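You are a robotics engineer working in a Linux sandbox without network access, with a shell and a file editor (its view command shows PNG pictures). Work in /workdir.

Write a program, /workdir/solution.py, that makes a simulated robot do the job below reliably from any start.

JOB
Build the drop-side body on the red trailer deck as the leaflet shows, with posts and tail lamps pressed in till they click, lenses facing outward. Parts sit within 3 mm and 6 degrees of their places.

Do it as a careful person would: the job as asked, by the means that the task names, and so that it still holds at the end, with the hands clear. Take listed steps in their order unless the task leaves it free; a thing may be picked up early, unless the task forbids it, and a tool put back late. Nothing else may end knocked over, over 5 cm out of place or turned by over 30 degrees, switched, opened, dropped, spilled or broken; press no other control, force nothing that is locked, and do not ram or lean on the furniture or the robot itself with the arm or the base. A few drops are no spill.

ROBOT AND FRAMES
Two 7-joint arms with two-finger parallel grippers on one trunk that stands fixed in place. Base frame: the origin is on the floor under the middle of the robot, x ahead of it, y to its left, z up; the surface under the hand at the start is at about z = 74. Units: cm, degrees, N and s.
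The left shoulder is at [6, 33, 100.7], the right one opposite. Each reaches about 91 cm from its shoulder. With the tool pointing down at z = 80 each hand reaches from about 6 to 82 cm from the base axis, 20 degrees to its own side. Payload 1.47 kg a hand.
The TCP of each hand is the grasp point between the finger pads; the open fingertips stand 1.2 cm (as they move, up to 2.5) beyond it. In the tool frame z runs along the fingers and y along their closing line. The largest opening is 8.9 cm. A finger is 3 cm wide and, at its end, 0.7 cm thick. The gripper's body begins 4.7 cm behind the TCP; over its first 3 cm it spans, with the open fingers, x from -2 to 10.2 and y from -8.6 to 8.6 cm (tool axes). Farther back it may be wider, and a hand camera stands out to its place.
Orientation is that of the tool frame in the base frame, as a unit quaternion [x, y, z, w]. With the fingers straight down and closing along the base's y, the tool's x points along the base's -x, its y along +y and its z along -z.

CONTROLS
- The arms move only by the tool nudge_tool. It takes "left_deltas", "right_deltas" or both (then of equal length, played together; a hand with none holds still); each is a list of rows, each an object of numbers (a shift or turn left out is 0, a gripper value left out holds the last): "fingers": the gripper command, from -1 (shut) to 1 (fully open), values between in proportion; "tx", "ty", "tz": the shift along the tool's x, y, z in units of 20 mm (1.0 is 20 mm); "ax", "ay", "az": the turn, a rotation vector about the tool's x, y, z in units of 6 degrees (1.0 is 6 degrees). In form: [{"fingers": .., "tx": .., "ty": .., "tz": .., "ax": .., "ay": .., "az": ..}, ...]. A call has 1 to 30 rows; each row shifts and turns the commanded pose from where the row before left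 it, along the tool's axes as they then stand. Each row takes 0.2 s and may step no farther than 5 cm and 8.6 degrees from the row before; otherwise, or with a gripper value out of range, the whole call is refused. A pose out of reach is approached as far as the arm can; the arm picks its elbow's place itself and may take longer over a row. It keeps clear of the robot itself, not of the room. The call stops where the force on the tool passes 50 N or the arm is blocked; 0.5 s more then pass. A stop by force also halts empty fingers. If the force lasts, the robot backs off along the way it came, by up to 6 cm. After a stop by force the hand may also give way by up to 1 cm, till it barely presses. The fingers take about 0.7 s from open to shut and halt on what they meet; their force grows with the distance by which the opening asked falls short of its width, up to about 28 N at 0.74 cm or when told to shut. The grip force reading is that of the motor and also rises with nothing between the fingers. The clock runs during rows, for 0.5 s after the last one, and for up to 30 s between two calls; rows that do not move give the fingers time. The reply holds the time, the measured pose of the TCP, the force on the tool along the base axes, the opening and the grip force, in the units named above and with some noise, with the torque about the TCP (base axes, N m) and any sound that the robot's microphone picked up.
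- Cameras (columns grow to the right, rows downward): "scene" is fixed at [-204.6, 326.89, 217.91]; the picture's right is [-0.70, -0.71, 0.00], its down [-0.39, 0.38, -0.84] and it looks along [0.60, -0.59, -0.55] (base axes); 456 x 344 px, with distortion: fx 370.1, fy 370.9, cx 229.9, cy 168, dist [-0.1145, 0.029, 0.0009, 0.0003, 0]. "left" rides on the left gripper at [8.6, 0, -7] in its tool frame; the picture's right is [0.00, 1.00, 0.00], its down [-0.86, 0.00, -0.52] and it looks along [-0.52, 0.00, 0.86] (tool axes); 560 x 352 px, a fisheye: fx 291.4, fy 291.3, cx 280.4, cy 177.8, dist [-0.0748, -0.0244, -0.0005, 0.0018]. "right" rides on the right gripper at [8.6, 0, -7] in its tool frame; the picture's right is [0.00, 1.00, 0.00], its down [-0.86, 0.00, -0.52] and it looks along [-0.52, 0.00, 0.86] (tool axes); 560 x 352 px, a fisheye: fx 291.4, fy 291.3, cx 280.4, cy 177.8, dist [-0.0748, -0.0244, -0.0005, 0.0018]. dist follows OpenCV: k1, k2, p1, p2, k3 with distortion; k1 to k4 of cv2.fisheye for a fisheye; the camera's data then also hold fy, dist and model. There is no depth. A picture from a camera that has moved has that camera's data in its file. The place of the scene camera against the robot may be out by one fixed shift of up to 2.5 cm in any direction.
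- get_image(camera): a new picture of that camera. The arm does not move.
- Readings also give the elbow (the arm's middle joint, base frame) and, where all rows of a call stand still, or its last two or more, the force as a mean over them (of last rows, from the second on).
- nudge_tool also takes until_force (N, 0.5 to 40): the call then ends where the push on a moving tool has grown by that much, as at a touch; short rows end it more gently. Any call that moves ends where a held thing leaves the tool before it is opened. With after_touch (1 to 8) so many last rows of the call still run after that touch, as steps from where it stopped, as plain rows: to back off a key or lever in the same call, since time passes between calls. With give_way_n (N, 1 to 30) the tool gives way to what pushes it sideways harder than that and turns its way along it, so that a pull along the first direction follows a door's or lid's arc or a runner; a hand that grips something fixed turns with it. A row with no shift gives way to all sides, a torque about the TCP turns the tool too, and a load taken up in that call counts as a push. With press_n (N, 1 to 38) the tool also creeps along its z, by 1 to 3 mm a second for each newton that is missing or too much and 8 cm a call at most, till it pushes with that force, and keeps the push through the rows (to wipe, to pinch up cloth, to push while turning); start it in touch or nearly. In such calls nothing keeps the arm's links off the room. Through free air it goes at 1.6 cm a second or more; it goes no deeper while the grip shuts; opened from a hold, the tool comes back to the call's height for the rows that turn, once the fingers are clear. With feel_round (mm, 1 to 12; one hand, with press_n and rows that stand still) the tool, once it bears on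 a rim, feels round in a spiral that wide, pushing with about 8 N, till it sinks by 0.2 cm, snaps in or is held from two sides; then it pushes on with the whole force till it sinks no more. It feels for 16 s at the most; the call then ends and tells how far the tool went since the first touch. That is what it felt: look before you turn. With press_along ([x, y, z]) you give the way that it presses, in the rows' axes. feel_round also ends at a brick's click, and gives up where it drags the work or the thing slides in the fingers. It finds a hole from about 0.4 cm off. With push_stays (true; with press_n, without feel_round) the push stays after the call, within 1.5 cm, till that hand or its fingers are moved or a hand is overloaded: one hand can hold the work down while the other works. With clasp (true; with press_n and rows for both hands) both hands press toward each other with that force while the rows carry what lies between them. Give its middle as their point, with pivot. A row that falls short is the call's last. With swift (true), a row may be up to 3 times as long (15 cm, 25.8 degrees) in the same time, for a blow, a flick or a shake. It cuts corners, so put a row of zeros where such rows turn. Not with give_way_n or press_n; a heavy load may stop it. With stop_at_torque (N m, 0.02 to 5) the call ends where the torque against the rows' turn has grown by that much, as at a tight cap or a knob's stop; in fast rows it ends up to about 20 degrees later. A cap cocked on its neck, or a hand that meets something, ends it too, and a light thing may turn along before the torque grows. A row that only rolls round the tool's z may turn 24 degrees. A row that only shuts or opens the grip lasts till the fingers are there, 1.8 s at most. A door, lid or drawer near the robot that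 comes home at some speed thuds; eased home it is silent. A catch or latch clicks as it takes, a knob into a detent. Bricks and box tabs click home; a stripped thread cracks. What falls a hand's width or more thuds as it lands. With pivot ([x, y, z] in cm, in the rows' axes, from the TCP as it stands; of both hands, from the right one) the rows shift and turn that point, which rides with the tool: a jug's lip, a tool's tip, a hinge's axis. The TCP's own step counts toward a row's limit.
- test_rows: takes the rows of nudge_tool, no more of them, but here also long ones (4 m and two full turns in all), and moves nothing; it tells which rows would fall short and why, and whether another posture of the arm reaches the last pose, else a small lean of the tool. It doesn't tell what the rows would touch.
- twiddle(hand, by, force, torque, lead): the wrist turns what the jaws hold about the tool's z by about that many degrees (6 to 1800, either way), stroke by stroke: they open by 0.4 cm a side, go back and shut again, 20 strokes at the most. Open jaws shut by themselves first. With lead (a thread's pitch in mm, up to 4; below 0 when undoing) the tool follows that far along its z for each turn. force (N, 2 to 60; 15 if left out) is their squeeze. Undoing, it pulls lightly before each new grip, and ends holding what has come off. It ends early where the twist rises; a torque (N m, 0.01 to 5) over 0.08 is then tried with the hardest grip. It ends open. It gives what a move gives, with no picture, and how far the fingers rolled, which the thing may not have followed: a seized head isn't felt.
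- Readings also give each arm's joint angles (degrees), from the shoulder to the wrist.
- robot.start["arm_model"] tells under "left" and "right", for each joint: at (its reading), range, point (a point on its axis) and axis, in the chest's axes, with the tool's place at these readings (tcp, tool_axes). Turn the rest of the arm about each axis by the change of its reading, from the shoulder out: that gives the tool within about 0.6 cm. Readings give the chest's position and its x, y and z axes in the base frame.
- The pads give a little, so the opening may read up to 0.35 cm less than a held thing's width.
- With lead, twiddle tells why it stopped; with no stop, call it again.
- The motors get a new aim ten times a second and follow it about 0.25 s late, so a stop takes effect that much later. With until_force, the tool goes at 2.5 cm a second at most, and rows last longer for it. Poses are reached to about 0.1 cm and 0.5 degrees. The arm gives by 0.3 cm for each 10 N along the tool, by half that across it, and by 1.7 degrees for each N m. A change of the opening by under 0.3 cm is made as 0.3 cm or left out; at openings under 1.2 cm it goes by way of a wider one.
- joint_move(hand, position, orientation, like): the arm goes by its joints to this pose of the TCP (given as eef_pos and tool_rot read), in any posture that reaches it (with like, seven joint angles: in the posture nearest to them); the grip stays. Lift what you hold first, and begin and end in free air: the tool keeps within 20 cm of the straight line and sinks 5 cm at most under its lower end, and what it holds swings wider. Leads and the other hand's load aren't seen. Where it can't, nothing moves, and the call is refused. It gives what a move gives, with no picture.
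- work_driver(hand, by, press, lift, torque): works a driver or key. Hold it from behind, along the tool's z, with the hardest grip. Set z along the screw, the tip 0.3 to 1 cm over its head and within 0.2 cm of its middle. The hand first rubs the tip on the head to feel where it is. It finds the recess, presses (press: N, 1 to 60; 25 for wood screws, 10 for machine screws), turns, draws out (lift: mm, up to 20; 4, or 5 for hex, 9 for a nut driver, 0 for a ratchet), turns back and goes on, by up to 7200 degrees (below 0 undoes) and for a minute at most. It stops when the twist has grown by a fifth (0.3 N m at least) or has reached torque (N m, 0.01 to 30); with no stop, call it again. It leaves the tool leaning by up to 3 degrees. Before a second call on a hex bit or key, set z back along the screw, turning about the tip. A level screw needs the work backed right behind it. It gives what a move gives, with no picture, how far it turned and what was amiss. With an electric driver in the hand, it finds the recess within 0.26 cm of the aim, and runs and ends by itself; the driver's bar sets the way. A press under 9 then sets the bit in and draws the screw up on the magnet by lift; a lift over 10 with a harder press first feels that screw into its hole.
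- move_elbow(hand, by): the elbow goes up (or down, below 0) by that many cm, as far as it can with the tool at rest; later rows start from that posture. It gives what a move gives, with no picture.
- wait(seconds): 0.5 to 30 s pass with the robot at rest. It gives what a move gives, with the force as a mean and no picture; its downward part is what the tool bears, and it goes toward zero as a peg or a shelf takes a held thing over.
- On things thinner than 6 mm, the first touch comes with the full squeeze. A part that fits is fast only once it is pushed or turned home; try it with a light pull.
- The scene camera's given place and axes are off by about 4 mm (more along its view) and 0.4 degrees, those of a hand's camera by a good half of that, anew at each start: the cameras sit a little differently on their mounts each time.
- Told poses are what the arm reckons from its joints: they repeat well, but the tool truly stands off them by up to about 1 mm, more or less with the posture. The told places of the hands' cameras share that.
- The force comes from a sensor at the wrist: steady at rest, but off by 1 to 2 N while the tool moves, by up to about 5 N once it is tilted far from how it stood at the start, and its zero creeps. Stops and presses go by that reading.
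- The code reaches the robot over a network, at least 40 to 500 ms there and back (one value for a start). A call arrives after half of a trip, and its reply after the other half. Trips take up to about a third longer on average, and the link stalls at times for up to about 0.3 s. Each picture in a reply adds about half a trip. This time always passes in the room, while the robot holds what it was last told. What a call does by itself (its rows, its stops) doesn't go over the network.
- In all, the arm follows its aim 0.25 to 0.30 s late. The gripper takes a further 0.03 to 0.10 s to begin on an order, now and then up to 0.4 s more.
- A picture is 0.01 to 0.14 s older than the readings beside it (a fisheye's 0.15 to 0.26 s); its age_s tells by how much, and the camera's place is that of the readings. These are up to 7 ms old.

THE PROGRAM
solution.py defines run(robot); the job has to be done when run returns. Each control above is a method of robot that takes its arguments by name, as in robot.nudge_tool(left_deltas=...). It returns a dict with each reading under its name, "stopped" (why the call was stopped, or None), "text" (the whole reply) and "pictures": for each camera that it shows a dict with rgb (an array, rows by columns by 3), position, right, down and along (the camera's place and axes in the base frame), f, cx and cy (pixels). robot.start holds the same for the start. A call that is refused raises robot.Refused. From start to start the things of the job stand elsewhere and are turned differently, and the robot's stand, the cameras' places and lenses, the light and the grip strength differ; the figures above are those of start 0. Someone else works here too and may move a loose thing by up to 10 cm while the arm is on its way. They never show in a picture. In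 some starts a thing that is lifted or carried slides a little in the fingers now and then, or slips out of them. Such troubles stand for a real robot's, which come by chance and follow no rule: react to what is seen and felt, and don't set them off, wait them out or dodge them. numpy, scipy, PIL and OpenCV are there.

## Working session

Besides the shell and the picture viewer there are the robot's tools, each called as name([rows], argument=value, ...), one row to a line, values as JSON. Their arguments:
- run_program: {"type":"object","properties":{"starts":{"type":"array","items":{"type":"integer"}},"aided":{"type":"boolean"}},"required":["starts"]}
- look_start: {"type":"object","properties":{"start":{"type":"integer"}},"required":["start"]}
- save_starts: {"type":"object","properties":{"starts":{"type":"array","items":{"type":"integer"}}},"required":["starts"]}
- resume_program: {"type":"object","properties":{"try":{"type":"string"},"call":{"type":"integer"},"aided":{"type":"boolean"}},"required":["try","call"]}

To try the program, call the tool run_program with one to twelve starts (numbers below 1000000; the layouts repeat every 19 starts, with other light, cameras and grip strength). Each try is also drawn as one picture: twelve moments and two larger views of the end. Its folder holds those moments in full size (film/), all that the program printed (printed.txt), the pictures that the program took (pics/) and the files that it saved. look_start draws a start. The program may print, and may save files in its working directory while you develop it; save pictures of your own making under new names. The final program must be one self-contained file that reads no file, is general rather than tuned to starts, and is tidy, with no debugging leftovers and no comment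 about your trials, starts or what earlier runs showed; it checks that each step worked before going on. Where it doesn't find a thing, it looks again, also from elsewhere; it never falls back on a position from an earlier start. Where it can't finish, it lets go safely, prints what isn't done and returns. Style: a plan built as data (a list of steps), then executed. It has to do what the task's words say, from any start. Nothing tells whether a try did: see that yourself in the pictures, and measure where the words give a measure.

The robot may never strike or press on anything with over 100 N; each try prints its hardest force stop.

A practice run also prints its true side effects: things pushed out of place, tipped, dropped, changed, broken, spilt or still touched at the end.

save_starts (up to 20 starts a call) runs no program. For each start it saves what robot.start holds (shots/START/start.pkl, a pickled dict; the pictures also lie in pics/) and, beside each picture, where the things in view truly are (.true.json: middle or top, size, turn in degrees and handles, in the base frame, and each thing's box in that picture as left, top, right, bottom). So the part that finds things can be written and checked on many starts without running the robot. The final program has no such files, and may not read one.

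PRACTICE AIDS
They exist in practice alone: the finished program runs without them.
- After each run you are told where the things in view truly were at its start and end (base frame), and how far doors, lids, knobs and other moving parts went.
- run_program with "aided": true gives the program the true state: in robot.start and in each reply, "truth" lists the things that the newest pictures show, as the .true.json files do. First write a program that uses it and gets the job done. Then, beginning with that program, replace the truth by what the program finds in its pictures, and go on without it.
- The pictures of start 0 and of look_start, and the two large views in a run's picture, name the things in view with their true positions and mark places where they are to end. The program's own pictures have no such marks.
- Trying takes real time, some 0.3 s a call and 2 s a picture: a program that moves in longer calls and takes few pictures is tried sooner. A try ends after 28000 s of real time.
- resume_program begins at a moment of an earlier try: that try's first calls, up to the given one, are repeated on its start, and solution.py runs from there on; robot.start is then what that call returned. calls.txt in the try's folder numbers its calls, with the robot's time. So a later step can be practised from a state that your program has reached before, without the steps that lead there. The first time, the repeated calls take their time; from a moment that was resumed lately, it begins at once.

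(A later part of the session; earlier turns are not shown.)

```bash
cd /workdir && cat src/65_scout.py src/70_builder.py
```

```text
# ---------------------------------------------------------------- looking

FROM_ABOVE = ((0, 31), (90, 25), (-90, 25), (-150, 10))  # bearings from the shoulder's side, and leans
RESTING = (0.5, 0.5, 0.03, 0.05, 0.05, 3.0)
ASLANT = ((0, 5), (80, 10))
SURE, LIKELY, FAINT = 0.3, 0.19, 0.04  # merits of a sighting


def gaze(arm, point, span, bearing, lean):
    """The tool's pose from which its camera looks at the point from so far away."""
    tool = turn(z=bearing) @ turn(y=lean) @ DOWN
    camera = tool @ arm.mount
    return moved(tool, np.asarray(point) - span * camera[:3, 2] - camera[:3, 3])


def level(T, rests):
    """The pose nearest to T in which the thing lies exactly as in one of these rests."""
    rest = min((rest for rest, _ in rests), key=lambda rest: np.linalg.norm(rest[2] - T[2]))
    return pose((T[0, 3], T[1, 3], rest[2, 3]), (turn(z=heading(T @ inverse(rest))) @ rest)[:3, :3])


def square(centre, half):
    return centre[:2] + [(-half, -half), (half, half)]


class Scout:
    """Keeps the bench true to what the cameras show."""

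    def __init__(self, bench, pilot):
        self.bench, self.pilot = bench, pilot

    def glance(self, arm, tool):
        """A view from this pose, in which the hand's load counts as part of the fingers."""
        if arm.partner.load is None:
            self.pilot.park(arm.partner)
        if arm.load is None and arm.opening < WIDE_OPEN - 0.5:
            self.pilot.travel(arm, tool)
            arm.set_fingers(WIDE_OPEN)
        self.pilot.travel(arm, tool)
        view = arm.look()
        if arm.load is not None:
            view.fingers = Solids.join([view.fingers, arm.load.kind.shape.solids.at(arm.load.T)])
        return view

    def look_around(self, arm, point, span, angles=FROM_ABOVE):
        """Views of a point from several sides, each from as near as the hand can get."""
        inward = (arm.kinematics.shoulder - point) * (1, 1, 0)
        body, views = Body.join([arm.body, hand_body(WIDE_OPEN)]), []
        for bearing, lean in angles:
            bearing += np.degrees(np.arctan2(inward[1], inward[0]))
            tools = [gaze(arm, point + pull * unit(inward) + (0, aside, 0), span + back, bearing, lean) for pull, aside, back in
                     sorted(itertools.product(range(0, 31, 3), (0, 6, 12), (0, 5, 10, 16)), key=sum)]
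            room = self.bench.room(without=[arm.load])
            free = (tool for tool, strain in zip(tools, arm.kinematics.solve(tools)[1])
                    if strain < 15 and not body.at(tool).touches(room, 4.0))
            with suppress(Trouble):
                views += [self.glance(arm, tool) for tool in itertools.islice(free, 1)]
        return views

    def side_view(self, arm, part):
        """A view from above across a long part, which shows both of its ends."""
        inward = arm.kinematics.shoulder - part.centre
        bearing = (heading(part.T) - np.degrees(np.arctan2(inward[1], inward[0]))) % 180 - 90
        for lean in (31, 10):
            for view in self.look_around(arm, part.centre, 25, [(bearing, lean)]):
                return view
        raise Trouble("there is no view of the %s" % part.kind.name)

    def overview(self, span=44):
        """Views that cover the whole work area."""
        views = []
        for arm in self.bench.arms:
            for x, y, lean in ((66, 36, 22), (58, 8, 31)):
                with suppress(Trouble):
                    views.append(self.glance(arm, gaze(arm, (x, y * arm.side, TABLE_Z), span, 180, lean)))
        return views

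    def locate(self, kind, shape, rests, views, area, without=()):
        """The pose of a thing within the area, or None.  Doubtful sightings get closer looks, which join the views."""
        def sightings(views, area):
            known = self.bench.solids(without=list(without) + [arm.load for arm in self.bench.arms])
            return search(ColourMap(views, known, area), shape, rests, kind.colours) if views else []

        doubted = []
        for fit in sightings(views, area):
            centre = carry(fit.T, shape.centre)
            if fit.merit > SURE:
                return fit.T
            if fit.merit > FAINT and len(doubted) < 3 and all(np.linalg.norm(centre - place) > 5 for place in doubted):
                doubted.append(centre)
                close = self.look_around(self.scout_for(centre), centre, 23, ASLANT)
                views += close
                fit = max([fit] + sightings(close, square(centre, 12)), key=lambda fit: fit.merit)
                if fit.merit > LIKELY:
                    return fit.T
        return None

    def discover(self, kind, views):
        """Adds a thing of this kind to the bench; the list of views grows if it takes more looks."""
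        shape = Shape.group([(kind.shape, np.eye(4))] + [(part.shape, T) for part, T in kind.load])
        for rests, span in ((kind.lying(TABLE_Z)[:1], 38), (kind.lying(TABLE_Z), 50), (kind.lying(TABLE_Z), None)):
            T = self.locate(kind, shape, rests, views, WORK_AREA)
            if T is not None:
                return self.bench.add(kind, level(T, rests))
            views += self.overview(span) if span else []
        raise Impasse("the %s is nowhere to be seen" % kind.name)

    def survey(self, views):
        """Finds the deck, calibrates the cameras on it, and then finds everything else."""
        bench = self.bench
        views += self.overview()
        deck = bench.deck = self.discover(DECK, views)
        close = [view for arm in bench.arms[::-1] for view in self.look_around(arm, deck.T[:3, 3], 29)]
        others = Solids.join([TABLE, DECK.shape.solids.subset(slice(3)).at(deck.T)])
        front = max((deck.T @ side for side in BOTH_SIDES),
                    key=lambda T: verify(LEDGES, T, (0.3, 0.3, 0.03, 0.1, 0.1, 0.5), views + close, others, (5, 3, 2)).support)
        T, mounts = calibrate(front, close)
        deck.put(T, None)
        for viewer in views + bench.arms:
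            viewer.mount = mounts.get(viewer.hand, viewer.mount)
        views += close
        for kind in (COMB, POST_BLOCK, BOW_RACK, POLE_REST):
            self.discover(kind, views)
        bench.add(LEAFLET, find_leaflet(views, bench.solids()).T)
        bench.clutter = find_clutter(views, bench.solids())
        for kind in (TOOLBOX, LAMP, LAMP, EXTINGUISHER, LAMP_BLOCK):
            self.discover(kind, views)
        bench.clutter = find_clutter(views, bench.solids())

    def scout_for(self, point):
        """The arm that is to look at a point: the one that is busy anyway, else the nearer one."""
        return min(self.bench.arms, key=lambda arm: (arm.load is None, np.linalg.norm(arm.kinematics.shoulder - point)))

    def find_again(self, thing):
        """Searches for a thing that has been moved or dropped: first nearby, then all over the table."""
        bench, kind = self.bench, thing.kind
        family, shape = bench.family(thing), bench.shape_of(thing)
        centre = np.r_[thing.centre[:2], TABLE_Z + 2]
        views = self.look_around(self.scout_for(centre), centre, 32, FROM_ABOVE[:3])
        if thing.socket:
            holder, local = thing.socket
            fit = verify(shape, holder.T @ local, (0.3, 0.3, 0.3, 2, 2, 3), views, bench.solids(), (5, 3, 2))
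            if fit.merit > SURE and fit.good(0.6):
                return thing.put(fit.T, holder)
        floors = bench.floors(centre) if kind.entry else [TABLE_Z]
        rests = [rest for height in floors for rest in kind.lying(height)]
        for area, span in ((square(centre, 18), 44), (WORK_AREA, 36), (WORK_AREA, None)):
            T = self.locate(kind, shape, rests, views, area, family)
            if T is not None:
                if distance(level(T, rests), thing.T) < 0.5:
                    thing.clarity *= 0.7
                return thing.put(level(T, rests), None)
            views += self.overview(span) if span else []
        raise Impasse("the %s is nowhere to be seen" % kind.name)

    def refit(self, view, thing, freedom, pivot, reaches=(6, 3, 2)):
        """The fit, in one view, of a thing with all that it bears."""
        partner = next(arm for arm in self.bench.arms if arm.hand != view.hand)
        others = Solids.join([self.bench.solids(without=self.bench.family(thing)), view.fingers, partner.solids])
        return fit_shape(self.bench.shape_of(thing), thing.T, freedom, [(view, others)], reaches, pivot)

    def confirm(self, view, thing, point):
        """Corrects the pose of a thing on the table around a point of it.  If it is gone, calls the move off."""
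        fit = self.refit(view, thing, RESTING, inverse(thing.T) @ pose(point), (12, 6, 3, 2))
        if thing.kind.entry:
            known = Solids.join([self.bench.solids(without=[thing]), view.fingers])
            rest = shift(*-thing.T[:2, 3]) @ thing.T
            rivals = search(ColourMap([view], known, square(point, 5)), thing.kind.shape, [(rest, 360)], thing.kind.colours, 4)
            fit = max([fit] + [rival for rival in rivals if rival.support > fit.support + 0.03 and rival.good()], key=lambda fit: fit.support)
        if not fit.good(thing.clarity):
            thing.lose()
            raise Trouble("the %s was not where it had been" % thing.kind.name)
        before, points = thing.T, thing.kind.shape.face_points
        thing.put(thing.kind.twin_near(fit.T, before), thing.parent)
        if np.linalg.norm(carry(thing.T, points) - carry(before, points), axis=1).max() > 1.0:
            raise Trouble("the %s lies otherwise than it seemed" % thing.kind.name)

    def confirm_part(self, view, part):
        """The same for a part wherever it is: loose, in a holder, on the deck or in the other hand."""
        if part.parent is None:
            return self.confirm(view, part, part.centre)
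        if isinstance(part.parent, Thing):
            self.confirm(view, part.parent, part.centre)
        freedom = (0.02 if part.kind is POLE else 0.3, 0.15, 0.05, 0.5, 0.5, 2)
        fit = self.refit(view, part, freedom, pose(part.kind.shape.centre))
        if fit.good(0.4):
            part.put(fit.T, part.parent)
        elif isinstance(part.parent, Thing):
            part.lose()
            raise Trouble("the %s was not in its place" % part.kind.name)

    def confirm_load(self, view, arm):
        """Corrects the pose of a part that has slid between the fingers."""
        part, grip = arm.load, arm.grip
        fit = self.refit(view, part, (0.15, 0.02, 0.15, 0.2, 2.0, 0.2), grip.tool)
        slip = six_of(inverse(part.T @ grip.tool) @ fit.T @ grip.tool)
        share = 1.0 if np.linalg.norm(slip[:3]) > 0.25 or abs(slip[4]) > 2.5 else 0.3
        if fit.good(0.4):
            part.put(part.T @ grip.tool @ twist(share * slip) @ inverse(grip.tool), arm)

    def misfit(self, view, part):
        """How far a part is off the pose that it should have, in cm and degrees.  Corrects that pose."""
        self.confirm(view, part.parent or part, part.centre)
        should, freedom = part.T, (0.8 if part.kind is POLE else 0.2, 0.3, 0.1, 1.5, 1.5, 2)
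        fit = self.refit(view, part, freedom, pose(part.kind.shape.centre), (10, 6, 3, 2) if part.kind is POLE else (6, 3, 2))
        if not fit.good(0.35):
            part.lose()
            raise Trouble("the %s is not in its place" % part.kind.name)
        part.put(fit.T, part.parent)
        return np.linalg.norm(part.centre - carry(should, part.kind.shape.centre)), angle_between(fit.T, should)


# ---------------------------------------------------------------- building

HOME = 0.35  # a part this near to its seat's height is in; one that clicks is on its way once it has sunk so far
CLICK_FORCES = (26, 34)
NEAR_ENOUGH = (0.4, 5.0)  # how far a part that its socket holds may seem to be off, in cm and degrees
POLE_NEAR_ENOUGH = (0.16, 3.0)  # nothing holds the pole lengthwise
ATTEMPTS = 8


class Builder:
    """Carries out the moves of the parts, and checks each."""

    def __init__(self, robot):
        left, right = arms = [Arm(robot, hand) for hand in HANDS]
        left.partner, right.partner = right, left
        self.bench = Bench(arms)
        self.pilot = Pilot(self.bench)
        self.scout = Scout(self.bench, self.pilot)
        self.dragged = np.zeros(3)

    # ---- holding and letting go

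    def grasp(self, thing, move):
        """Brings the open hand to its grip and shuts it."""
        arm, grip = move.arm, move.grip
        if arm.partner.load is None:
            self.pilot.park(arm.partner)
        if abs(arm.opening - grip.opening) > 0.2:
            arm.set_fingers(grip.opening)
        self.pilot.travel(arm, hover(thing.T @ grip.tool))
        self.scout.confirm_part(arm.look(), thing)
        tool = thing.T @ grip.tool
        arrived = arm.slide(threshold(tool), tool, pace=1.0, until_force=7) or distance(arm.T, tool) < 0.25
        if arrived:
            arm.set_fingers(0)
        if not (arrived and grip.closes_at(arm.opening)):
            self.withdraw(arm, grip.opening)
            raise Trouble("the fingers missed the %s" % thing.kind.name)

    @staticmethod
    def withdraw(arm, opening):
        arm.load = arm.grip = None
        arm.set_fingers(opening)
        arm.slide(threshold(arm.aim), hover(arm.aim), pace=1.5)

    def release(self, arm, parent):
        arm.load.put(arm.load.T, parent)
        self.withdraw(arm, arm.grip.opening)

    @staticmethod
    def adopt(move):
        """Of the symmetric ways to describe how the part is held, takes the one that this move has."""
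        arm, part = move.arm, move.arm.load
        part.local, arm.grip = part.kind.twin_near(part.local, inverse(move.grip.tool)), move.grip

    # ---- the moves

    def take(self, part, move):
        arm, giver = move.arm, part.parent
        if part.kind is POLE and giver not in (move.arm.partner, self.bench.deck):
            self.scout.misfit(self.scout.side_view(arm, part), part)
        self.grasp(part, move)
        part.socket, part.seat = (giver, part.local) if isinstance(giver, Thing) else None, None
        off = six_of(inverse(arm.T) @ part.T @ move.grip.tool) * (1, 0, 1, 0, 1, 0)
        part.put(arm.T @ twist(off) @ inverse(move.grip.tool), arm)
        arm.load, arm.grip = part, move.grip
        if isinstance(giver, Arm):
            self.withdraw(giver, giver.grip.opening)
            self.pilot.park(giver)
        else:
            arm.slide(moved(arm.aim, (part.kind.entry + 1.8 if giver is self.bench.deck else 3.0) * UP), pace=1.0)

    def offer(self, part, move):
        self.pilot.park(move.arm.partner)
        self.pilot.travel(move.arm, move.place @ move.grip.tool)
        self.scout.confirm_load(move.arm.look(), move.arm)

    def rest(self, part, move):
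        arm = move.arm
        self.adopt(move)
        self.pilot.park(arm.partner)
        self.pilot.travel(arm, moved(move.place @ inverse(part.local), 2.5 * UP))
        self.scout.confirm_load(arm.look(), arm)
        goal = move.place @ inverse(part.local)
        arm.slide(moved(goal, 1.5 * UP), moved(goal, -0.5 * UP), pace=0.25, until_force=2.5)
        self.release(arm, None)
        part.put(moved(move.place, -0.04 * UP), None)

    def drag(self, holder, move):
        arm, by = move.arm, move.place[:3, 3] - holder.T[:3, 3]
        self.grasp(holder, move)
        start = arm.aim
        arm.slide(moved(start, drag_corner(by)), moved(start, by), pace=0.5, until_force=12)
        by = (arm.T - start)[:3, 3] * (1, 1, 0)
        holder.put(moved(holder.T, by), None)
        self.dragged += by
        self.withdraw(arm, move.grip.opening)

    def seat(self, part, move):
        arm, deck, entry = move.arm, self.bench.deck, part.kind.entry
        self.adopt(move)
        self.pilot.park(arm.partner)
        for _ in range(3):
            self.pilot.travel(arm, moved(deck.T @ move.seat @ inverse(part.local), (entry + 1.8) * UP))
            view = arm.look()
            self.scout.confirm_load(view, arm)
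            self.scout.confirm(view, deck, (deck.T @ move.seat)[:3, 3])
            goal, part.socket = deck.T @ move.seat @ inverse(part.local), (deck, move.seat)
            if self.insert(arm, goal, entry, entry - HOME if part.kind.clicks else HOME):
                break
            arm.slide(moved(arm.aim, (goal[2, 3] + entry + 1.8 - arm.aim[2, 3]) * UP), pace=1.0)
        else:
            raise Trouble("the %s does not go in" % part.kind.name)
        if part.kind.clicks:
            self.press(arm, CLICK_FORCES)
        self.release(arm, deck)
        part.local = move.seat
        if part.kind.clicks and not arm.clicked:
            self.press_from_above(arm, part)
        self.check_seat(part, move)

    @staticmethod
    def insert(arm, goal, entry, enough):
        """Lowers the part into its socket, feeling for it if it lands on the rim; True if it got low enough."""
        arm.slide(moved(goal, (entry + 1.3) * UP), pace=1.0)
        arm.clicked, height = False, np.inf
        while height - (arm.T[2, 3] - goal[2, 3]) > 0.3:
            arm.slide(moved(arm.aim, (goal[2, 3] - 0.6 - arm.aim[2, 3]) * UP), pace=0.3, until_force=5)
            height = arm.T[2, 3] - goal[2, 3]
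            if height > enough:
                arm.slide(still=4, press_n=8, feel_round=4, press_along=[float(x) for x in -arm.T[2, :3]])
            if arm.T[2, 3] - goal[2, 3] <= enough:
                return True
        return False

    @staticmethod
    def press(arm, forces):
        """Pushes down, harder each time, till a click is heard."""
        for force in forces:
            if not arm.clicked:
                arm.slide(moved(arm.aim, -2.0 * UP), pace=0.15, until_force=force)

    def press_from_above(self, arm, part):
        """Pushes a part home with the shut fingers."""
        top = carry(part.T, part.kind.shape.face_points)[:, 2].max()
        tool = moved(arm.aim, np.r_[part.T[:2, 3], top + 1.5] - carry(arm.aim, (0, 0, fingertip(0))))
        arm.set_fingers(0)
        self.pilot.travel(arm, tool)
        arm.slide(moved(tool, -2.0 * UP), pace=0.3, until_force=5)
        self.press(arm, CLICK_FORCES)
        arm.slide(tool, hover(tool), pace=1.5)

    def check_seat(self, part, move):
        """Counts the part as fitted if it has clicked, or if the camera shows it in its place."""
        arm = move.arm
        if not (part.kind.clicks and arm.clicked):
            view = self.scout.side_view(arm, part) if part.kind is POLE else arm.look()
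            if np.greater(self.scout.misfit(view, part), POLE_NEAR_ENOUGH if part.kind is POLE else NEAR_ENOUGH).any():
                raise Trouble("the %s does not sit right" % part.kind.name)
        part.local = part.seat = move.seat

    # ---- the plan

    def open_seats(self, step):
        return [seat for seat in step.seats if not any(thing.seat is seat for thing in self.bench.things)]

    def next_moves(self, step, shunned):
        """The part of this step that is to be moved next, and its moves."""
        loose = [thing for thing in self.bench.things if thing.kind is step.kind and thing.seat is None]
        for part in sorted(loose, key=lambda part: (not isinstance(part.parent, Arm), part.T[0, 3])):
            moves = plan_moves(self.bench, part, self.open_seats(step), shunned)
            if moves:
                return part, moves
        raise Impasse("no hand can bring a %s to its place" % step.kind.name)

    def persist(self, work, attempts=ATTEMPTS):
        """Does a piece of work, beginning anew after each trouble."""
        for _ in range(attempts):
            try:
                for thing in self.bench.things:
                    if thing.lost:
                        self.scout.find_again(thing)
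                return work()
            except Trouble as trouble:
                reason = str(trouble)
                print("Trying again:", reason)
        raise Impasse(reason)

    def fit_part(self, step, shunned):
        """Fits one more part of the step."""
        wanting = len(self.open_seats(step))
        while len(self.open_seats(step)) >= wanting:
            part, moves = self.next_moves(step, shunned)
            for move in moves:
                shunned.append(move.grip)
                getattr(self, move.act)(self.bench.comb if move.act == "drag" else part, move)
                shunned.pop()

    def return_comb(self):
        """Pushes the comb back to about where it stood."""
        while np.linalg.norm(self.dragged) > 2.5:
            shifts = [np.array([x, y, 0.0]) for x in range(0, 15) for y in range(-14, 15)]
            shifts = sorted((by for by in shifts if np.linalg.norm(self.dragged + by) < np.linalg.norm(self.dragged) - 1),
                            key=lambda by: np.linalg.norm(self.dragged + by))
            move, before = next(drags(self.bench, self.bench.comb, shifts), None), np.linalg.norm(self.dragged)
            if move is None:
                return
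            self.drag(self.bench.comb, move)
            if np.linalg.norm(self.dragged) > before - 0.5:
                raise Trouble("the comb does not go back")

    def carry_out(self, step):
        while self.open_seats(step):
            self.persist(partial(self.fit_part, step, []))
        if not any(thing.parent is self.bench.comb for thing in self.bench.things):
            with suppress(Impasse):
                self.persist(self.return_comb, 3)

    def stand_back(self):
        """Lays down whatever a hand still holds, and takes both hands away."""
        for arm in self.bench.arms:
            with suppress(Trouble):
                if arm.load is not None:
                    router = Router(self.bench, arm.load, [])
                    rests = (moves[0] for cost, moves in sorted(router.onward(arm, arm.grip), key=lambda option: option[0]))
                    for move in itertools.islice(filter(router.is_free, rests), 1):
                        self.rest(arm.load, move)
            with suppress(Trouble):
                if arm.load is not None:
                    arm.slide(moved(arm.aim, (TABLE_Z - arm.aim[2, 3]) * UP), pace=0.5, until_force=3)
                    self.release(arm, None)
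            with suppress(Trouble):
                self.pilot.park(arm)


def run(robot):
    builder = Builder(robot)
    views = [View(arm.hand, robot.start["pictures"][arm.hand], arm.T, arm.mount, arm.balance)
             for arm in builder.bench.arms]
    try:
        builder.scout.survey(views)
        for step in PLAN:
            builder.carry_out(step)
    except (Impasse, Trouble, robot.Refused) as reason:
        print("Stopped: %s." % reason)
    builder.stand_back()
    for step in PLAN:
        if builder.open_seats(step):
            print("Not done: %d x %s." % (len(builder.open_seats(step)), step.kind.name))
```

```bash
cd /workdir && cat dev/trace.py dev/ed.py dev/lg.py; cat dev/y21.py; cat dev/y25.py; cat dev/lib2.py; ls; ls dev | tr '\n' ' '; ls tries 2>/dev/null | tail -20
```

```text
import pickle, time, traceback, os
np.set_printoptions(precision=2,suppress=True,linewidth=190)
LOG=open('log.txt','w',buffering=1); T0=time.time(); COUNT={'call':0,'pic':0}; CTX={}
def log(*a): print(*a,file=LOG)
def f2(v): return '['+' '.join('%.2f'%x for x in v)+']'
def wrap(cls,name,before=None,after=None):
    raw=cls.__dict__[name] if isinstance(cls,type) else globals()[name]; old=raw.__func__ if isinstance(raw,staticmethod) else raw
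    def new(*a,**k):
        c=before(*a,**k) if before else None
        r=old(*a,**k)
        if after: after(r,c,*a,**k)
        return r
    if isinstance(cls,type): setattr(cls,name,staticmethod(new) if isinstance(raw,staticmethod) else new)
    else: globals()[name]=new
def _call(self,control,**arguments):
    COUNT['call']+=1
    try: reply=control(**arguments)
    except self.robot.Refused as e: log('   REFUSED',self.hand,str(e)[:200]); raise
    CTX['reply']=reply
    try: _oldcall(self,lambda **k:reply)
    except Trouble: state(self,'DROP',self.T); raise
_oldcall=Arm._call; Arm._call=_call
def brief(t): return (t or '').replace('the force on the tool changed by as much as was asked; the commanded pose now lies on the row\'s line, as far along as the tool got','UF').replace(' hand)',')').replace('the commanded pose','cp')[:230]
def state(a,tag,goal):
    r=CTX.get('reply',{}); log('   #%d t%.0f'%(COUNT['call'],r.get('clock',0)),a.hand[0],tag,f2(a.T[:3,3]),'e',f2(a.T[:3,3]-goal[:3,3]),'%.1f'%angle_between(a.T,goal),'F',np.round(a.force,0),'w%.2f'%a.opening,brief(a.stopped),r.get('heard') or '')
wrap(Arm,'slide',lambda a,*t,**k:a.aim,lambda r,c,a,*t,**k:state(a,'slide'+''.join(' %s%s'%(n[0],v) for n,v in k.items() if n in('until_force','press_n')),t[-1] if t else c))
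wrap(Arm,'swing',None,lambda r,c,a,t:state(a,'swing' if r else 'SWINGFAIL',t))
wrap(Arm,'set_fingers',None,lambda r,c,a,o:state(a,'fing%.1f'%o,a.aim))
def _look(r,c,a):
    COUNT['call']+=1; COUNT['pic']+=1; r.name='%03d'%COUNT['pic']; d=dict(r.__dict__); d['image']=r.image.astype(np.float16); b=CTX.get('bench')
    if b: d['things']=[(t.kind.name,t.T,type(t.parent).__name__) for t in b.things if not t.lost]; d['grip']=a.grip and a.grip.tool; d['partner']=(a.partner.T,a.partner.opening)
    pickle.dump(d,open('v_%s.pkl'%r.name,'wb')); log('   #%d look'%COUNT['call'],a.hand[0],r.name)
wrap(Arm,'look',None,_look)
wrap(Scout,'refit',None,lambda f,c,s,view,thing,freedom,pivot,*a:log('  fit',thing.kind.name,f2(six_of(inverse(thing.T@pivot)@f.T@pivot)),'%.2f %.0f'%(f.support,f.amount)))
wrap(None,'search',None,lambda f,c,cm,shape,rests,colours,*a:log('  search',colours,' '.join('%.2f'%x.merit for x in f[:3]),f2(f[0].T[:3,3]),'%.0f'%heading(f[0].T)) if f and not a else None)
wrap(Scout,'misfit',None,lambda r,c,*a:log('  misfit %.2f %.1f'%r))
wrap(Scout,'find_again',lambda s,t:log('  FIND AGAIN',t.kind.name))
def _snap(tag):
    b=CTX['bench']; idx={id(t):i for i,t in enumerate(b.things)}
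    pickle.dump(dict(things=[(t.kind.name,t.local,t.parent.hand if isinstance(t.parent,Arm) else idx.get(id(t.parent)),None if t.seat is None else [(i,j) for i,st in enumerate(PLAN) for j,s in enumerate(st.seats) if s is t.seat][0]) for t in b.things],clutter=b.clutter,
        arms=[(a.mount,a.aim,a.balance,None if a.grip is None else a.load.kind.grips.index(a.grip),a.told_mount) for a in b.arms],start=CTX['start'],dragged=CTX['builder'].dragged,extra=[(t.lost,t.socket and (idx[id(t.socket[0])],t.socket[1])) for t in b.things]),open('s_%04d.pkl'%COUNT['call'],'wb'))
for _n in('take','offer','rest','drag','seat'):
    wrap(Builder,_n,(lambda n:lambda s,p,m:log('%s %s %s lean %.0f at %s real %.0f'%(n.upper(),p.kind.name,m.arm.hand,np.degrees(np.arccos(np.clip(-(m.place@m.grip.tool)[2,2],-1,1))),f2(m.place[:3,3]),time.time()-T0)))(_n))
wrap(Builder,'next_moves',lambda s,*a:(_snap(''),log('== resume at',COUNT['call'])))
wrap(Scout,'find_again',lambda s,*a:(_snap(''),log('== resume at',COUNT['call'])))
wrap(Builder,'insert',None,lambda r,c,arm,goal,*a:log('  inserted',r,f2(arm.T[:3,3]-goal[:3,3])))
_oldinit=Trouble.__init__
def _tinit(self,*a): log('  TROUBLE',*a); _oldinit(self,*a)
Trouble.__init__=_tinit
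def _init(r,c,s,robot):
    CTX['bench']=s.bench; CTX['builder']=s
wrap(Builder,'__init__',None,_init)
KINDS={k.name:k for k in (DECK,COMB,POST_BLOCK,BOW_RACK,POLE_REST,LEAFLET,TOOLBOX,LAMP,EXTINGUISHER,LAMP_BLOCK,POST,BOW,POLE,SIDE_PANEL,TAILGATE,HEADBOARD)}
_run=run
def run(robot):
    if 'arm_model' in robot.start and robot.start['clock']<0.01:
        CTX['start']={k:({h:{q:(x[::64,::64] if q=='rgb' else x) for q,x in p.items()} for h,p in v.items()} if k=='pictures' else v) for k,v in robot.start.items()}
    else:
        d=pickle.load(open(open('/workdir/dev/resume.txt').read().strip(),'rb')); CTX['start']=d['start']; now=robot.start; real=robot
        class Rb:
            start=d['start']
            def __getattr__(s,k): return getattr(real,k)
        robot=Rb()
        def restore(self,views):
            b=self.bench; b.clutter=d['clutter']; b.things=[Thing(KINDS[n],l) for n,l,_,_ in d['things']]; b.deck=b.things[0]; CTX['builder'].dragged=d['dragged']
            for t,(_,_,p,seat) in zip(b.things,d['things']):
                t.parent=None if p is None else b.arms[HANDS.index(p)] if isinstance(p,str) else b.things[p]; t.seat=None if seat is None else PLAN[seat[0]].seats[seat[1]]
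                if isinstance(p,str): t.parent.load=t
            for t,(lost,so) in zip(b.things,d['extra']): t.lost=lost; t.socket=so and (b.things[so[0]],so[1])
            for a,(m,aim,bal,g,tm) in zip(b.arms,d['arms']):
                a.read(now); a.mount,a.aim,a.balance,a.told_mount=m,aim,bal,tm; a.grip=None if g is None else a.load.kind.grips[g]
            COUNT['call']=int(open('/workdir/dev/resume.txt').read().strip()[-8:-4])
        Scout.survey=restore
    try: _run(robot)
    except Exception: log(traceback.format_exc()); print(traceback.format_exc()[-600:])
    import resource; log('END real %.0f cpu %.0f mem %d'%(time.time()-T0,time.process_time(),resource.getrusage(resource.RUSAGE_SELF).ru_maxrss/1024))
def sub(p,*pairs):
    p='/workdir/'+p; s=open(p).read()
    for a,b in pairs:
        assert a in s,a
        s=s.replace(a,b)
    open(p,'w').write(s)
def between_marks(p,a,b,new):
    p='/workdir/'+p; s=open(p).read(); i=s.index(a); j=s.index(b,i) if b else len(s)
    open(p,'w').write(s[:i]+new+s[j:])
import sys,glob,re
# compact log: one line per move
f=glob.glob(f'/workdir/runs/{sys.argv[1]}*/log.txt')[0]; L=open(f).read().split('\n'); out=[]; cur=''
a=int(sys.argv[2]) if len(sys.argv)>2 else 0; b=int(sys.argv[3]) if len(sys.argv)>3 else 1e9; call=0
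def n(s): return s.replace('0.','.').replace('-.00','0').replace(' .00',' 0').replace('[.00','[0')
for l in L:
    m=re.match(r'   #(\d+)',l)
    if m: call=int(m.group(1))
    if not a<=call<=b: continue
    if re.match(r'[A-Z]{3,} ',l) or l.startswith('Trace'):
        out.append(cur); cur=f'{call} '+re.sub(r' at \[(\d+)\.\d+ (-?\d+)\.\d+ .*',r'@\1,\2',l).replace(' lean ','/').replace(' left',' L').replace(' right',' R'); continue
    if 'resume at' in l: continue
    if m:
        if ' look ' in l: cur+=' <%s>'%l.split()[-1]; continue
        q=re.match(r'   #\d+ t\d+ (\w) (.*?) \[(.*?)\] e \[(.*?)\] ([\d.]+) F \[(.*?)\] w([\d.]+) (.*)',l); tag,tail=q.group(2),q.group(8).strip()
        tail=re.sub(r'stopped in row \d+ \(\w+\): ','',tail).replace('; cp is now the measured one','').replace('it sank and bears again, or is held from two sides','sank')
        F=[float(x) for x in q.group(6).split()]; e=[float(x) for x in q.group(4).split()]
        if tag=='fing0.0': cur+=' w'+q.group(7)+(' '+tail if tail else '')
        elif tail or 'FAIL' in tag or max(map(abs,F))>4 or max(map(abs,e))>.3: cur+=f" {tag.replace('slide ','')}:{n('['+q.group(4)+']')}"+(f'F{[round(x) for x in F]}' if max(map(abs,F))>4 else '')+(tail if tail!='UF' else '')
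        continue
    l=l.strip()
    if l.startswith('fit'):
        q=re.match(r'fit (.*?) \[(.*?)\] ([\d.]+) (\d+)',l); v=[float(x) for x in q.group(2).split()]
        cur+=' %s(%s %s|%s)'%(q.group(1).split()[-1][:4],n(' '.join('%.2f'%x for x in v[:3])),'%.1f'%max(v[3:],key=abs),q.group(3)[1:])
    elif l.startswith('inserted'): cur+=' IN'+n(l[13:]) if 'True' in l else ' NOTIN'+n(l[14:])
    else: cur+=' | '+l
out.append(cur); print('\n'.join(out))
from lib2 import *
rows={}
for run in sorted(glob.glob('/workdir/runs/019*')):
  for c in seats_of(run):
    if c['fin'] is None or c['fin']>1.2: continue
    v=ldv(f"{run}/v_{c['views'][0]:03d}.pkl"); n,T=[(n,T) for n,T,p in v.things if p=='Arm'][0]; S=KINDS[n].shape; o=others_in(v,T)
    down=-v.tool[2,:3]; pivot=v.grip@turn(y=np.degrees(np.arctan2(down[0],down[2])))
    f=np.array(c['fit']); sh=1 if np.linalg.norm(f[:3])>.25 or abs(f[4])>2.5 else .3
    truth=c['fin']+sh*(f[:3]@down)
    res=[]
    for d in (0,.35,.7,1.1):
        ft=fit_shape(S,T@pivot@shift(z=d)@inverse(pivot),(.06,.02,.25,.2,1.5,.2),[(v,o)],(6,3,2),pivot); res.append((ft.support,six_of(inverse(T@pivot)@ft.T@pivot)[[0,2,4]],ft.amount))
    b=max(res,key=lambda r:r[0]-.05*abs(r[1][1]))
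    rows.setdefault(n,[]).append('%s:%d/%d t%.2f z%.2f x%.2f a%.0f s%.2f|%.2f,%.2f'%(run[-1],c['views'][0],c['lean'],truth,b[1][1],b[1][0],b[1][2],b[0],res[0][1][1],res[0][0]))
for n,r in rows.items():
    print(n); 
    for i in range(0,len(r),3): print('  '+'   '.join(r[i:i+3]).replace('0.','.'))
from lib2 import *
ims=[]
for r,name,ids,c in [('019_start8','side panel',(59,60,61),(40,-16)),('019_start8','side panel',(76,77,78),(40,-16)),('019_start8','side panel',(115,116,117),(40,-16)),('019_start8','post',(40,41,42),(58,-23)),('019_start6','tail lamp',(23,24,25),(68,-21)),('019_start6','fire extinguisher',(33,34,35),(59,41))]:
    vs=[ldv(f'/workdir/runs/{r}/v_{i:03d}.pkl') for i in ids]; K=KINDS[name]; known=others_in(vs[0],None).subset(slice(0,1)); known=Solids.join([TABLE]+[KINDS[m].shape.solids.at(t) for m,t,p in vs[0].things])
    t=time.time(); cm=ColourMap(vs,known,np.array(c)+[(-18,-18),(18,18)]); P=tumbled_poses(cm,K.shape,K.colours); t1=time.time(); F=sorted(tumbled_fits(cm,K.shape,K.colours),key=lambda f:-f.merit); t2=time.time()
    print(name,ids,'%.1f %.1f'%(t1-t,t2-t1),len(P),[carry(T,K.shape.centre).round(1).tolist() for T in P[:2]],['%.2f'%f.merit for f in F],carry(F[0].T,K.shape.centre),F[0].T[2,:3])
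    v=vs[0]; ims.append(show(v,(carry(F[0].T,K.shape.centre),190,160),2.5,marks=edge_marks(v,K.shape,F[0].T,Solids.join([known,v.fingers]))))
tile(ims,3)
import glob,pickle,sys,time,json
sys.path.insert(0,'/workdir/dev')
import und
from und import load,save,grid
for _f in sorted(glob.glob('/workdir/src/*.py')): exec(compile(open(_f).read(),_f,'exec'))
np.set_printoptions(precision=2,suppress=True,linewidth=190)
def ldv(f):
    v=View.__new__(View); d=load(f); d={k:x for k,x in d.items() if k not in('fingers','clear','likeness')}; v.__dict__.update(d); v.image=v.image.astype(np.float32); return v
CAL=load('/workdir/dev/cal19b.pkl')
def views_of(s):
    d=glob.glob(f'/workdir/runs/01[12]_start{s}')[0]; vs=[ldv(f) for f in sorted(glob.glob(d+'/v_*.pkl'))]
    for v in vs: v.mount=CAL[s][1][v.hand]
    return vs
def tt(n,s):
    out=[]
    for c in('left','right','scene'):
        for t in json.load(open(f'/workdir/shots/{s}/pics/000_{c}.true.json'))['things']:
            if t['name']==n and not any(np.allclose(t['centre'],o['centre']) for o in out): out.append(t)
    return out
def show(v,box=None,s=2,g=.75,marks=None):
    im=(255*np.clip(v.image/255,0,1)**g).astype(np.uint8)
    im=cv2.resize(im,None,fx=s,fy=s,interpolation=cv2.INTER_CUBIC)
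    for pts,c in marks or []:
        px,ins=v.pixels(pts)
        for p in px[ins]:
            x,y=np.rint((p+.5)*s-.5).astype(int); im[y:y+1+(s>=2),x:x+1+(s>=2)]=c
    if box is not None:
        if len(box)==3:
            c=v.pixels(np.array(box[0],float))[0]; x=int(np.clip(c[0]-box[1]/2,0,560-box[1])); y=int(np.clip(c[1]-box[2]/2,0,352-box[2])); box=(x,y,x+box[1],y+box[2])
        im=im[int(box[1]*s):int(box[1]*s)+int((box[3]-box[1])*s),int(box[0]*s):int(box[0]*s)+int((box[2]-box[0])*s)]
    im=np.ascontiguousarray(im[::-1,::-1]); cv2.putText(im,str(getattr(v,'name','')),(5,16),0,0.55,(255,255,0),1); return im
def edge_marks(view,shape,T,others):
    e=expected_edges(view,shape,T,others)
    if not len(e.points): return []
    rays,trust=match_edges(view,e,T,2); err=edge_errors(view,e,T,rays)[0]; ok=(trust>.3)&(abs(err)<1.2); P=carry(T,e.points)
    return [(P[ok],(0,255,0)),(P[~ok],(255,0,255))]
def tile(ims,cols,out='/workdir/v/a.png'):
    h=max(i.shape[0] for i in ims); w=max(i.shape[1] for i in ims); M=np.zeros(((len(ims)+cols-1)//cols*h,cols*w,3),np.uint8)
    for k,i in enumerate(ims): M[k//cols*h:k//cols*h+i.shape[0],k%cols*w:k%cols*w+i.shape[1]]=i
    save(out,M)
def rect(view,F,ur,vr,ppc,gamma=1.0):
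    a=np.arange(ur[0],ur[1],1/ppc); b=np.arange(vr[0],vr[1],1/ppc)
    P=F[:3,3]+a[None,:,None]*F[:3,0]+b[:,None,None]*F[:3,1]
    m=view.pixels(P)[0].astype(np.float32)
    im=cv2.remap(view.image,m,None,cv2.INTER_CUBIC); im=(255*np.clip(im/255,0,1)**gamma).astype(np.uint8)
    return grid(im,ur,vr,ppc)
def edge_table(shape,sights,minn=8):
    """sights: (view, T, others)"""
    rows={}
    for v,T,o in sights:
        e=expected_edges(v,shape,T,o)
        if not len(e.points): continue
        r,tr=match_edges(v,e,T,3); err,sl,_=edge_errors(v,e,T,r); sl=sl@T[:3,:3]
        for p,w,r,s,t in zip(e.points,e.ways,err,sl,tr):
            if t<.3 or abs(r)>3: continue
            a=int(np.argmax(abs(w))); k=(a,)+tuple(np.round(np.delete(p,a),2)); rows.setdefault(k,[]).append(np.r_[np.delete(s,a),r])
    for k in sorted(rows):
        A=np.array(rows[k])
        if len(A)<minn: continue
        d=-np.linalg.solve(A[:,:2].T@A[:,:2]+np.eye(2)*50,A[:,:2].T@A[:,2]); print('xyz'[k[0]],np.array(k[1:]),len(A),'->',np.array(k[1:])+d)
def campose(pic): return camera_pose(pic)
def toolpose(st,h): return pose(st[h+'_eef_pos'],Rotation.from_quat(st[h+'_tool_rot']).as_matrix())
def V(n,h,run='005_start3'):
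    st=load('/workdir/shots/3/start.pkl'); M=inverse(toolpose(st,h))@campose(st['pictures'][h]); pic=load(f'/workdir/runs/{run}/snap_{n}.pkl')['pic']
    v=View(h,pic,campose(pic)@inverse(M),load('/workdir/dev/cal3.pkl')[0][h],white_balance(st['pictures'][h]['rgb'])); v.name=n; return v
def oth(v,extra=[]): return Solids.join([TABLE,v.fingers]+extra)
def smooth_support(shape,T,v,o):
    e=expected_edges(v,shape,T,o)
    if not len(e.points): return 0,0
    r,tr=match_edges(v,e,T,3); err=edge_errors(v,e,T,r)[0]
    return float(e.weights@(np.minimum(1.5*tr,1)/(1+(err/.8)**2))),float(e.weights.sum())
def tune(make,par,groups,free,steps=(.08,.04,.02),fixed=()):
    """groups: [ [T, views, extra] ]; coordinate descent over the sizes"""
    def cost(par,keep=False):
        S,off=make(**par); a=b=0
        for g in groups:
            sights=[(v,oth(v,g[2])) for v in g[1]]; T0=g[0]@off
            T=fit_shape(S,T0,free,sights,(3,2),level_pivot(S,T0)).T
            if keep: g.append(T) if len(g)==3 else g.__setitem__(3,T)
            for v,o in sights: x,y=smooth_support(S,T,v,o); a+=x; b+=y
        return a/b
    best=cost(par); print('start %.3f'%best)
    for st in steps:
        for k in par:
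            if k in fixed: continue
            for d in(st,-st):
                moved_=False
                while True:
                    q=dict(par); q[k]=round(par[k]+d,3); c=cost(q)
                    if c>best+.001: best,par,moved_=c,q,True
                    else: break
                if moved_: break
        print('%.3f'%best,par)
    cost(par,True); return make(**par)[0]
KINDS={k.name:k for k in (DECK,COMB,POST_BLOCK,BOW_RACK,POLE_REST,LEAFLET,TOOLBOX,LAMP,EXTINGUISHER,LAMP_BLOCK,POST,BOW,POLE,SIDE_PANEL,TAILGATE,HEADBOARD)}
import re
def seats_of(run):
    """(kind, first view, rim heights, final height, check view)"""
    out=[]; cur=None
    for l in open(run+'/log.txt'):
        if re.match(r'[A-Z]{3,} ',l):
            cur=None
            if l.startswith('SEAT'): cur=dict(kind=re.match(r'SEAT (.*?) (left|right)',l).group(1),views=[],fit=None,h=[],fin=None,lean=int(l.split('lean ')[1].split()[0])); out.append(cur)
        elif cur is not None:
            if 'FIND AGAIN' in l: cur=None
            elif ' look ' in l: cur['views'].append(int(l.split()[-1]))
            elif l.startswith('  fit') and cur['fit'] is None: cur['fit']=[float(x) for x in re.search(r'\[(.*?)\]',l).group(1).split()]
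            elif 'inserted' in l and cur['fin'] is None: cur['fin']=float(l.split()[-1][:-1]); cur['ok']='True' in l
            elif 'misfit' in l: cur['check']=cur['views'][-1]
    return [c for c in out if c['views']]
def others_in(v,T): return Solids.join([TABLE,v.fingers]+[KINDS[m].shape.solids.at(t) for m,t,p in v.things if t is not T])
__pycache__
build.sh
dev
mont.py
pics
runs
shots
solution.py
src
start0
v
base0.py cal19.pkl cal19b.pkl cal3.pkl e1.py e2.py e3.py ed.py ex1.py ex2.py ex3.py ex4.py fing.pkl kin0.py lg.py lg.sh lib.py lib2.py r1.py r2.py r3.py r4.py r5.py r6.py reach.py resume.txt rr.sh t1.py t10.py t11.py t2.py t3.py t4.py t5.py t6.py t7.py t8.py t9.py trace.py u1.py u2.py u3.py u4.py und.py w0.pkl w1.pkl w10.pkl w11.pkl w12.pkl w13.pkl w14.pkl w15.pkl w16.pkl w17.pkl w18.pkl w2.pkl w3.pkl w4.pkl w5.pkl w6.pkl w7.pkl w8.pkl w9.pkl x1.py x2.py x3.py xb.py y1.py y10.py y11.py y12.py y13.py y14.py y15.py y16.py y17.py y18.py y19.py y2.py y20.py y21.py y22.py y23.py y24.py y25.py y3.py y4.py y5.py y6.py y7.py y8.py y9.py 
```

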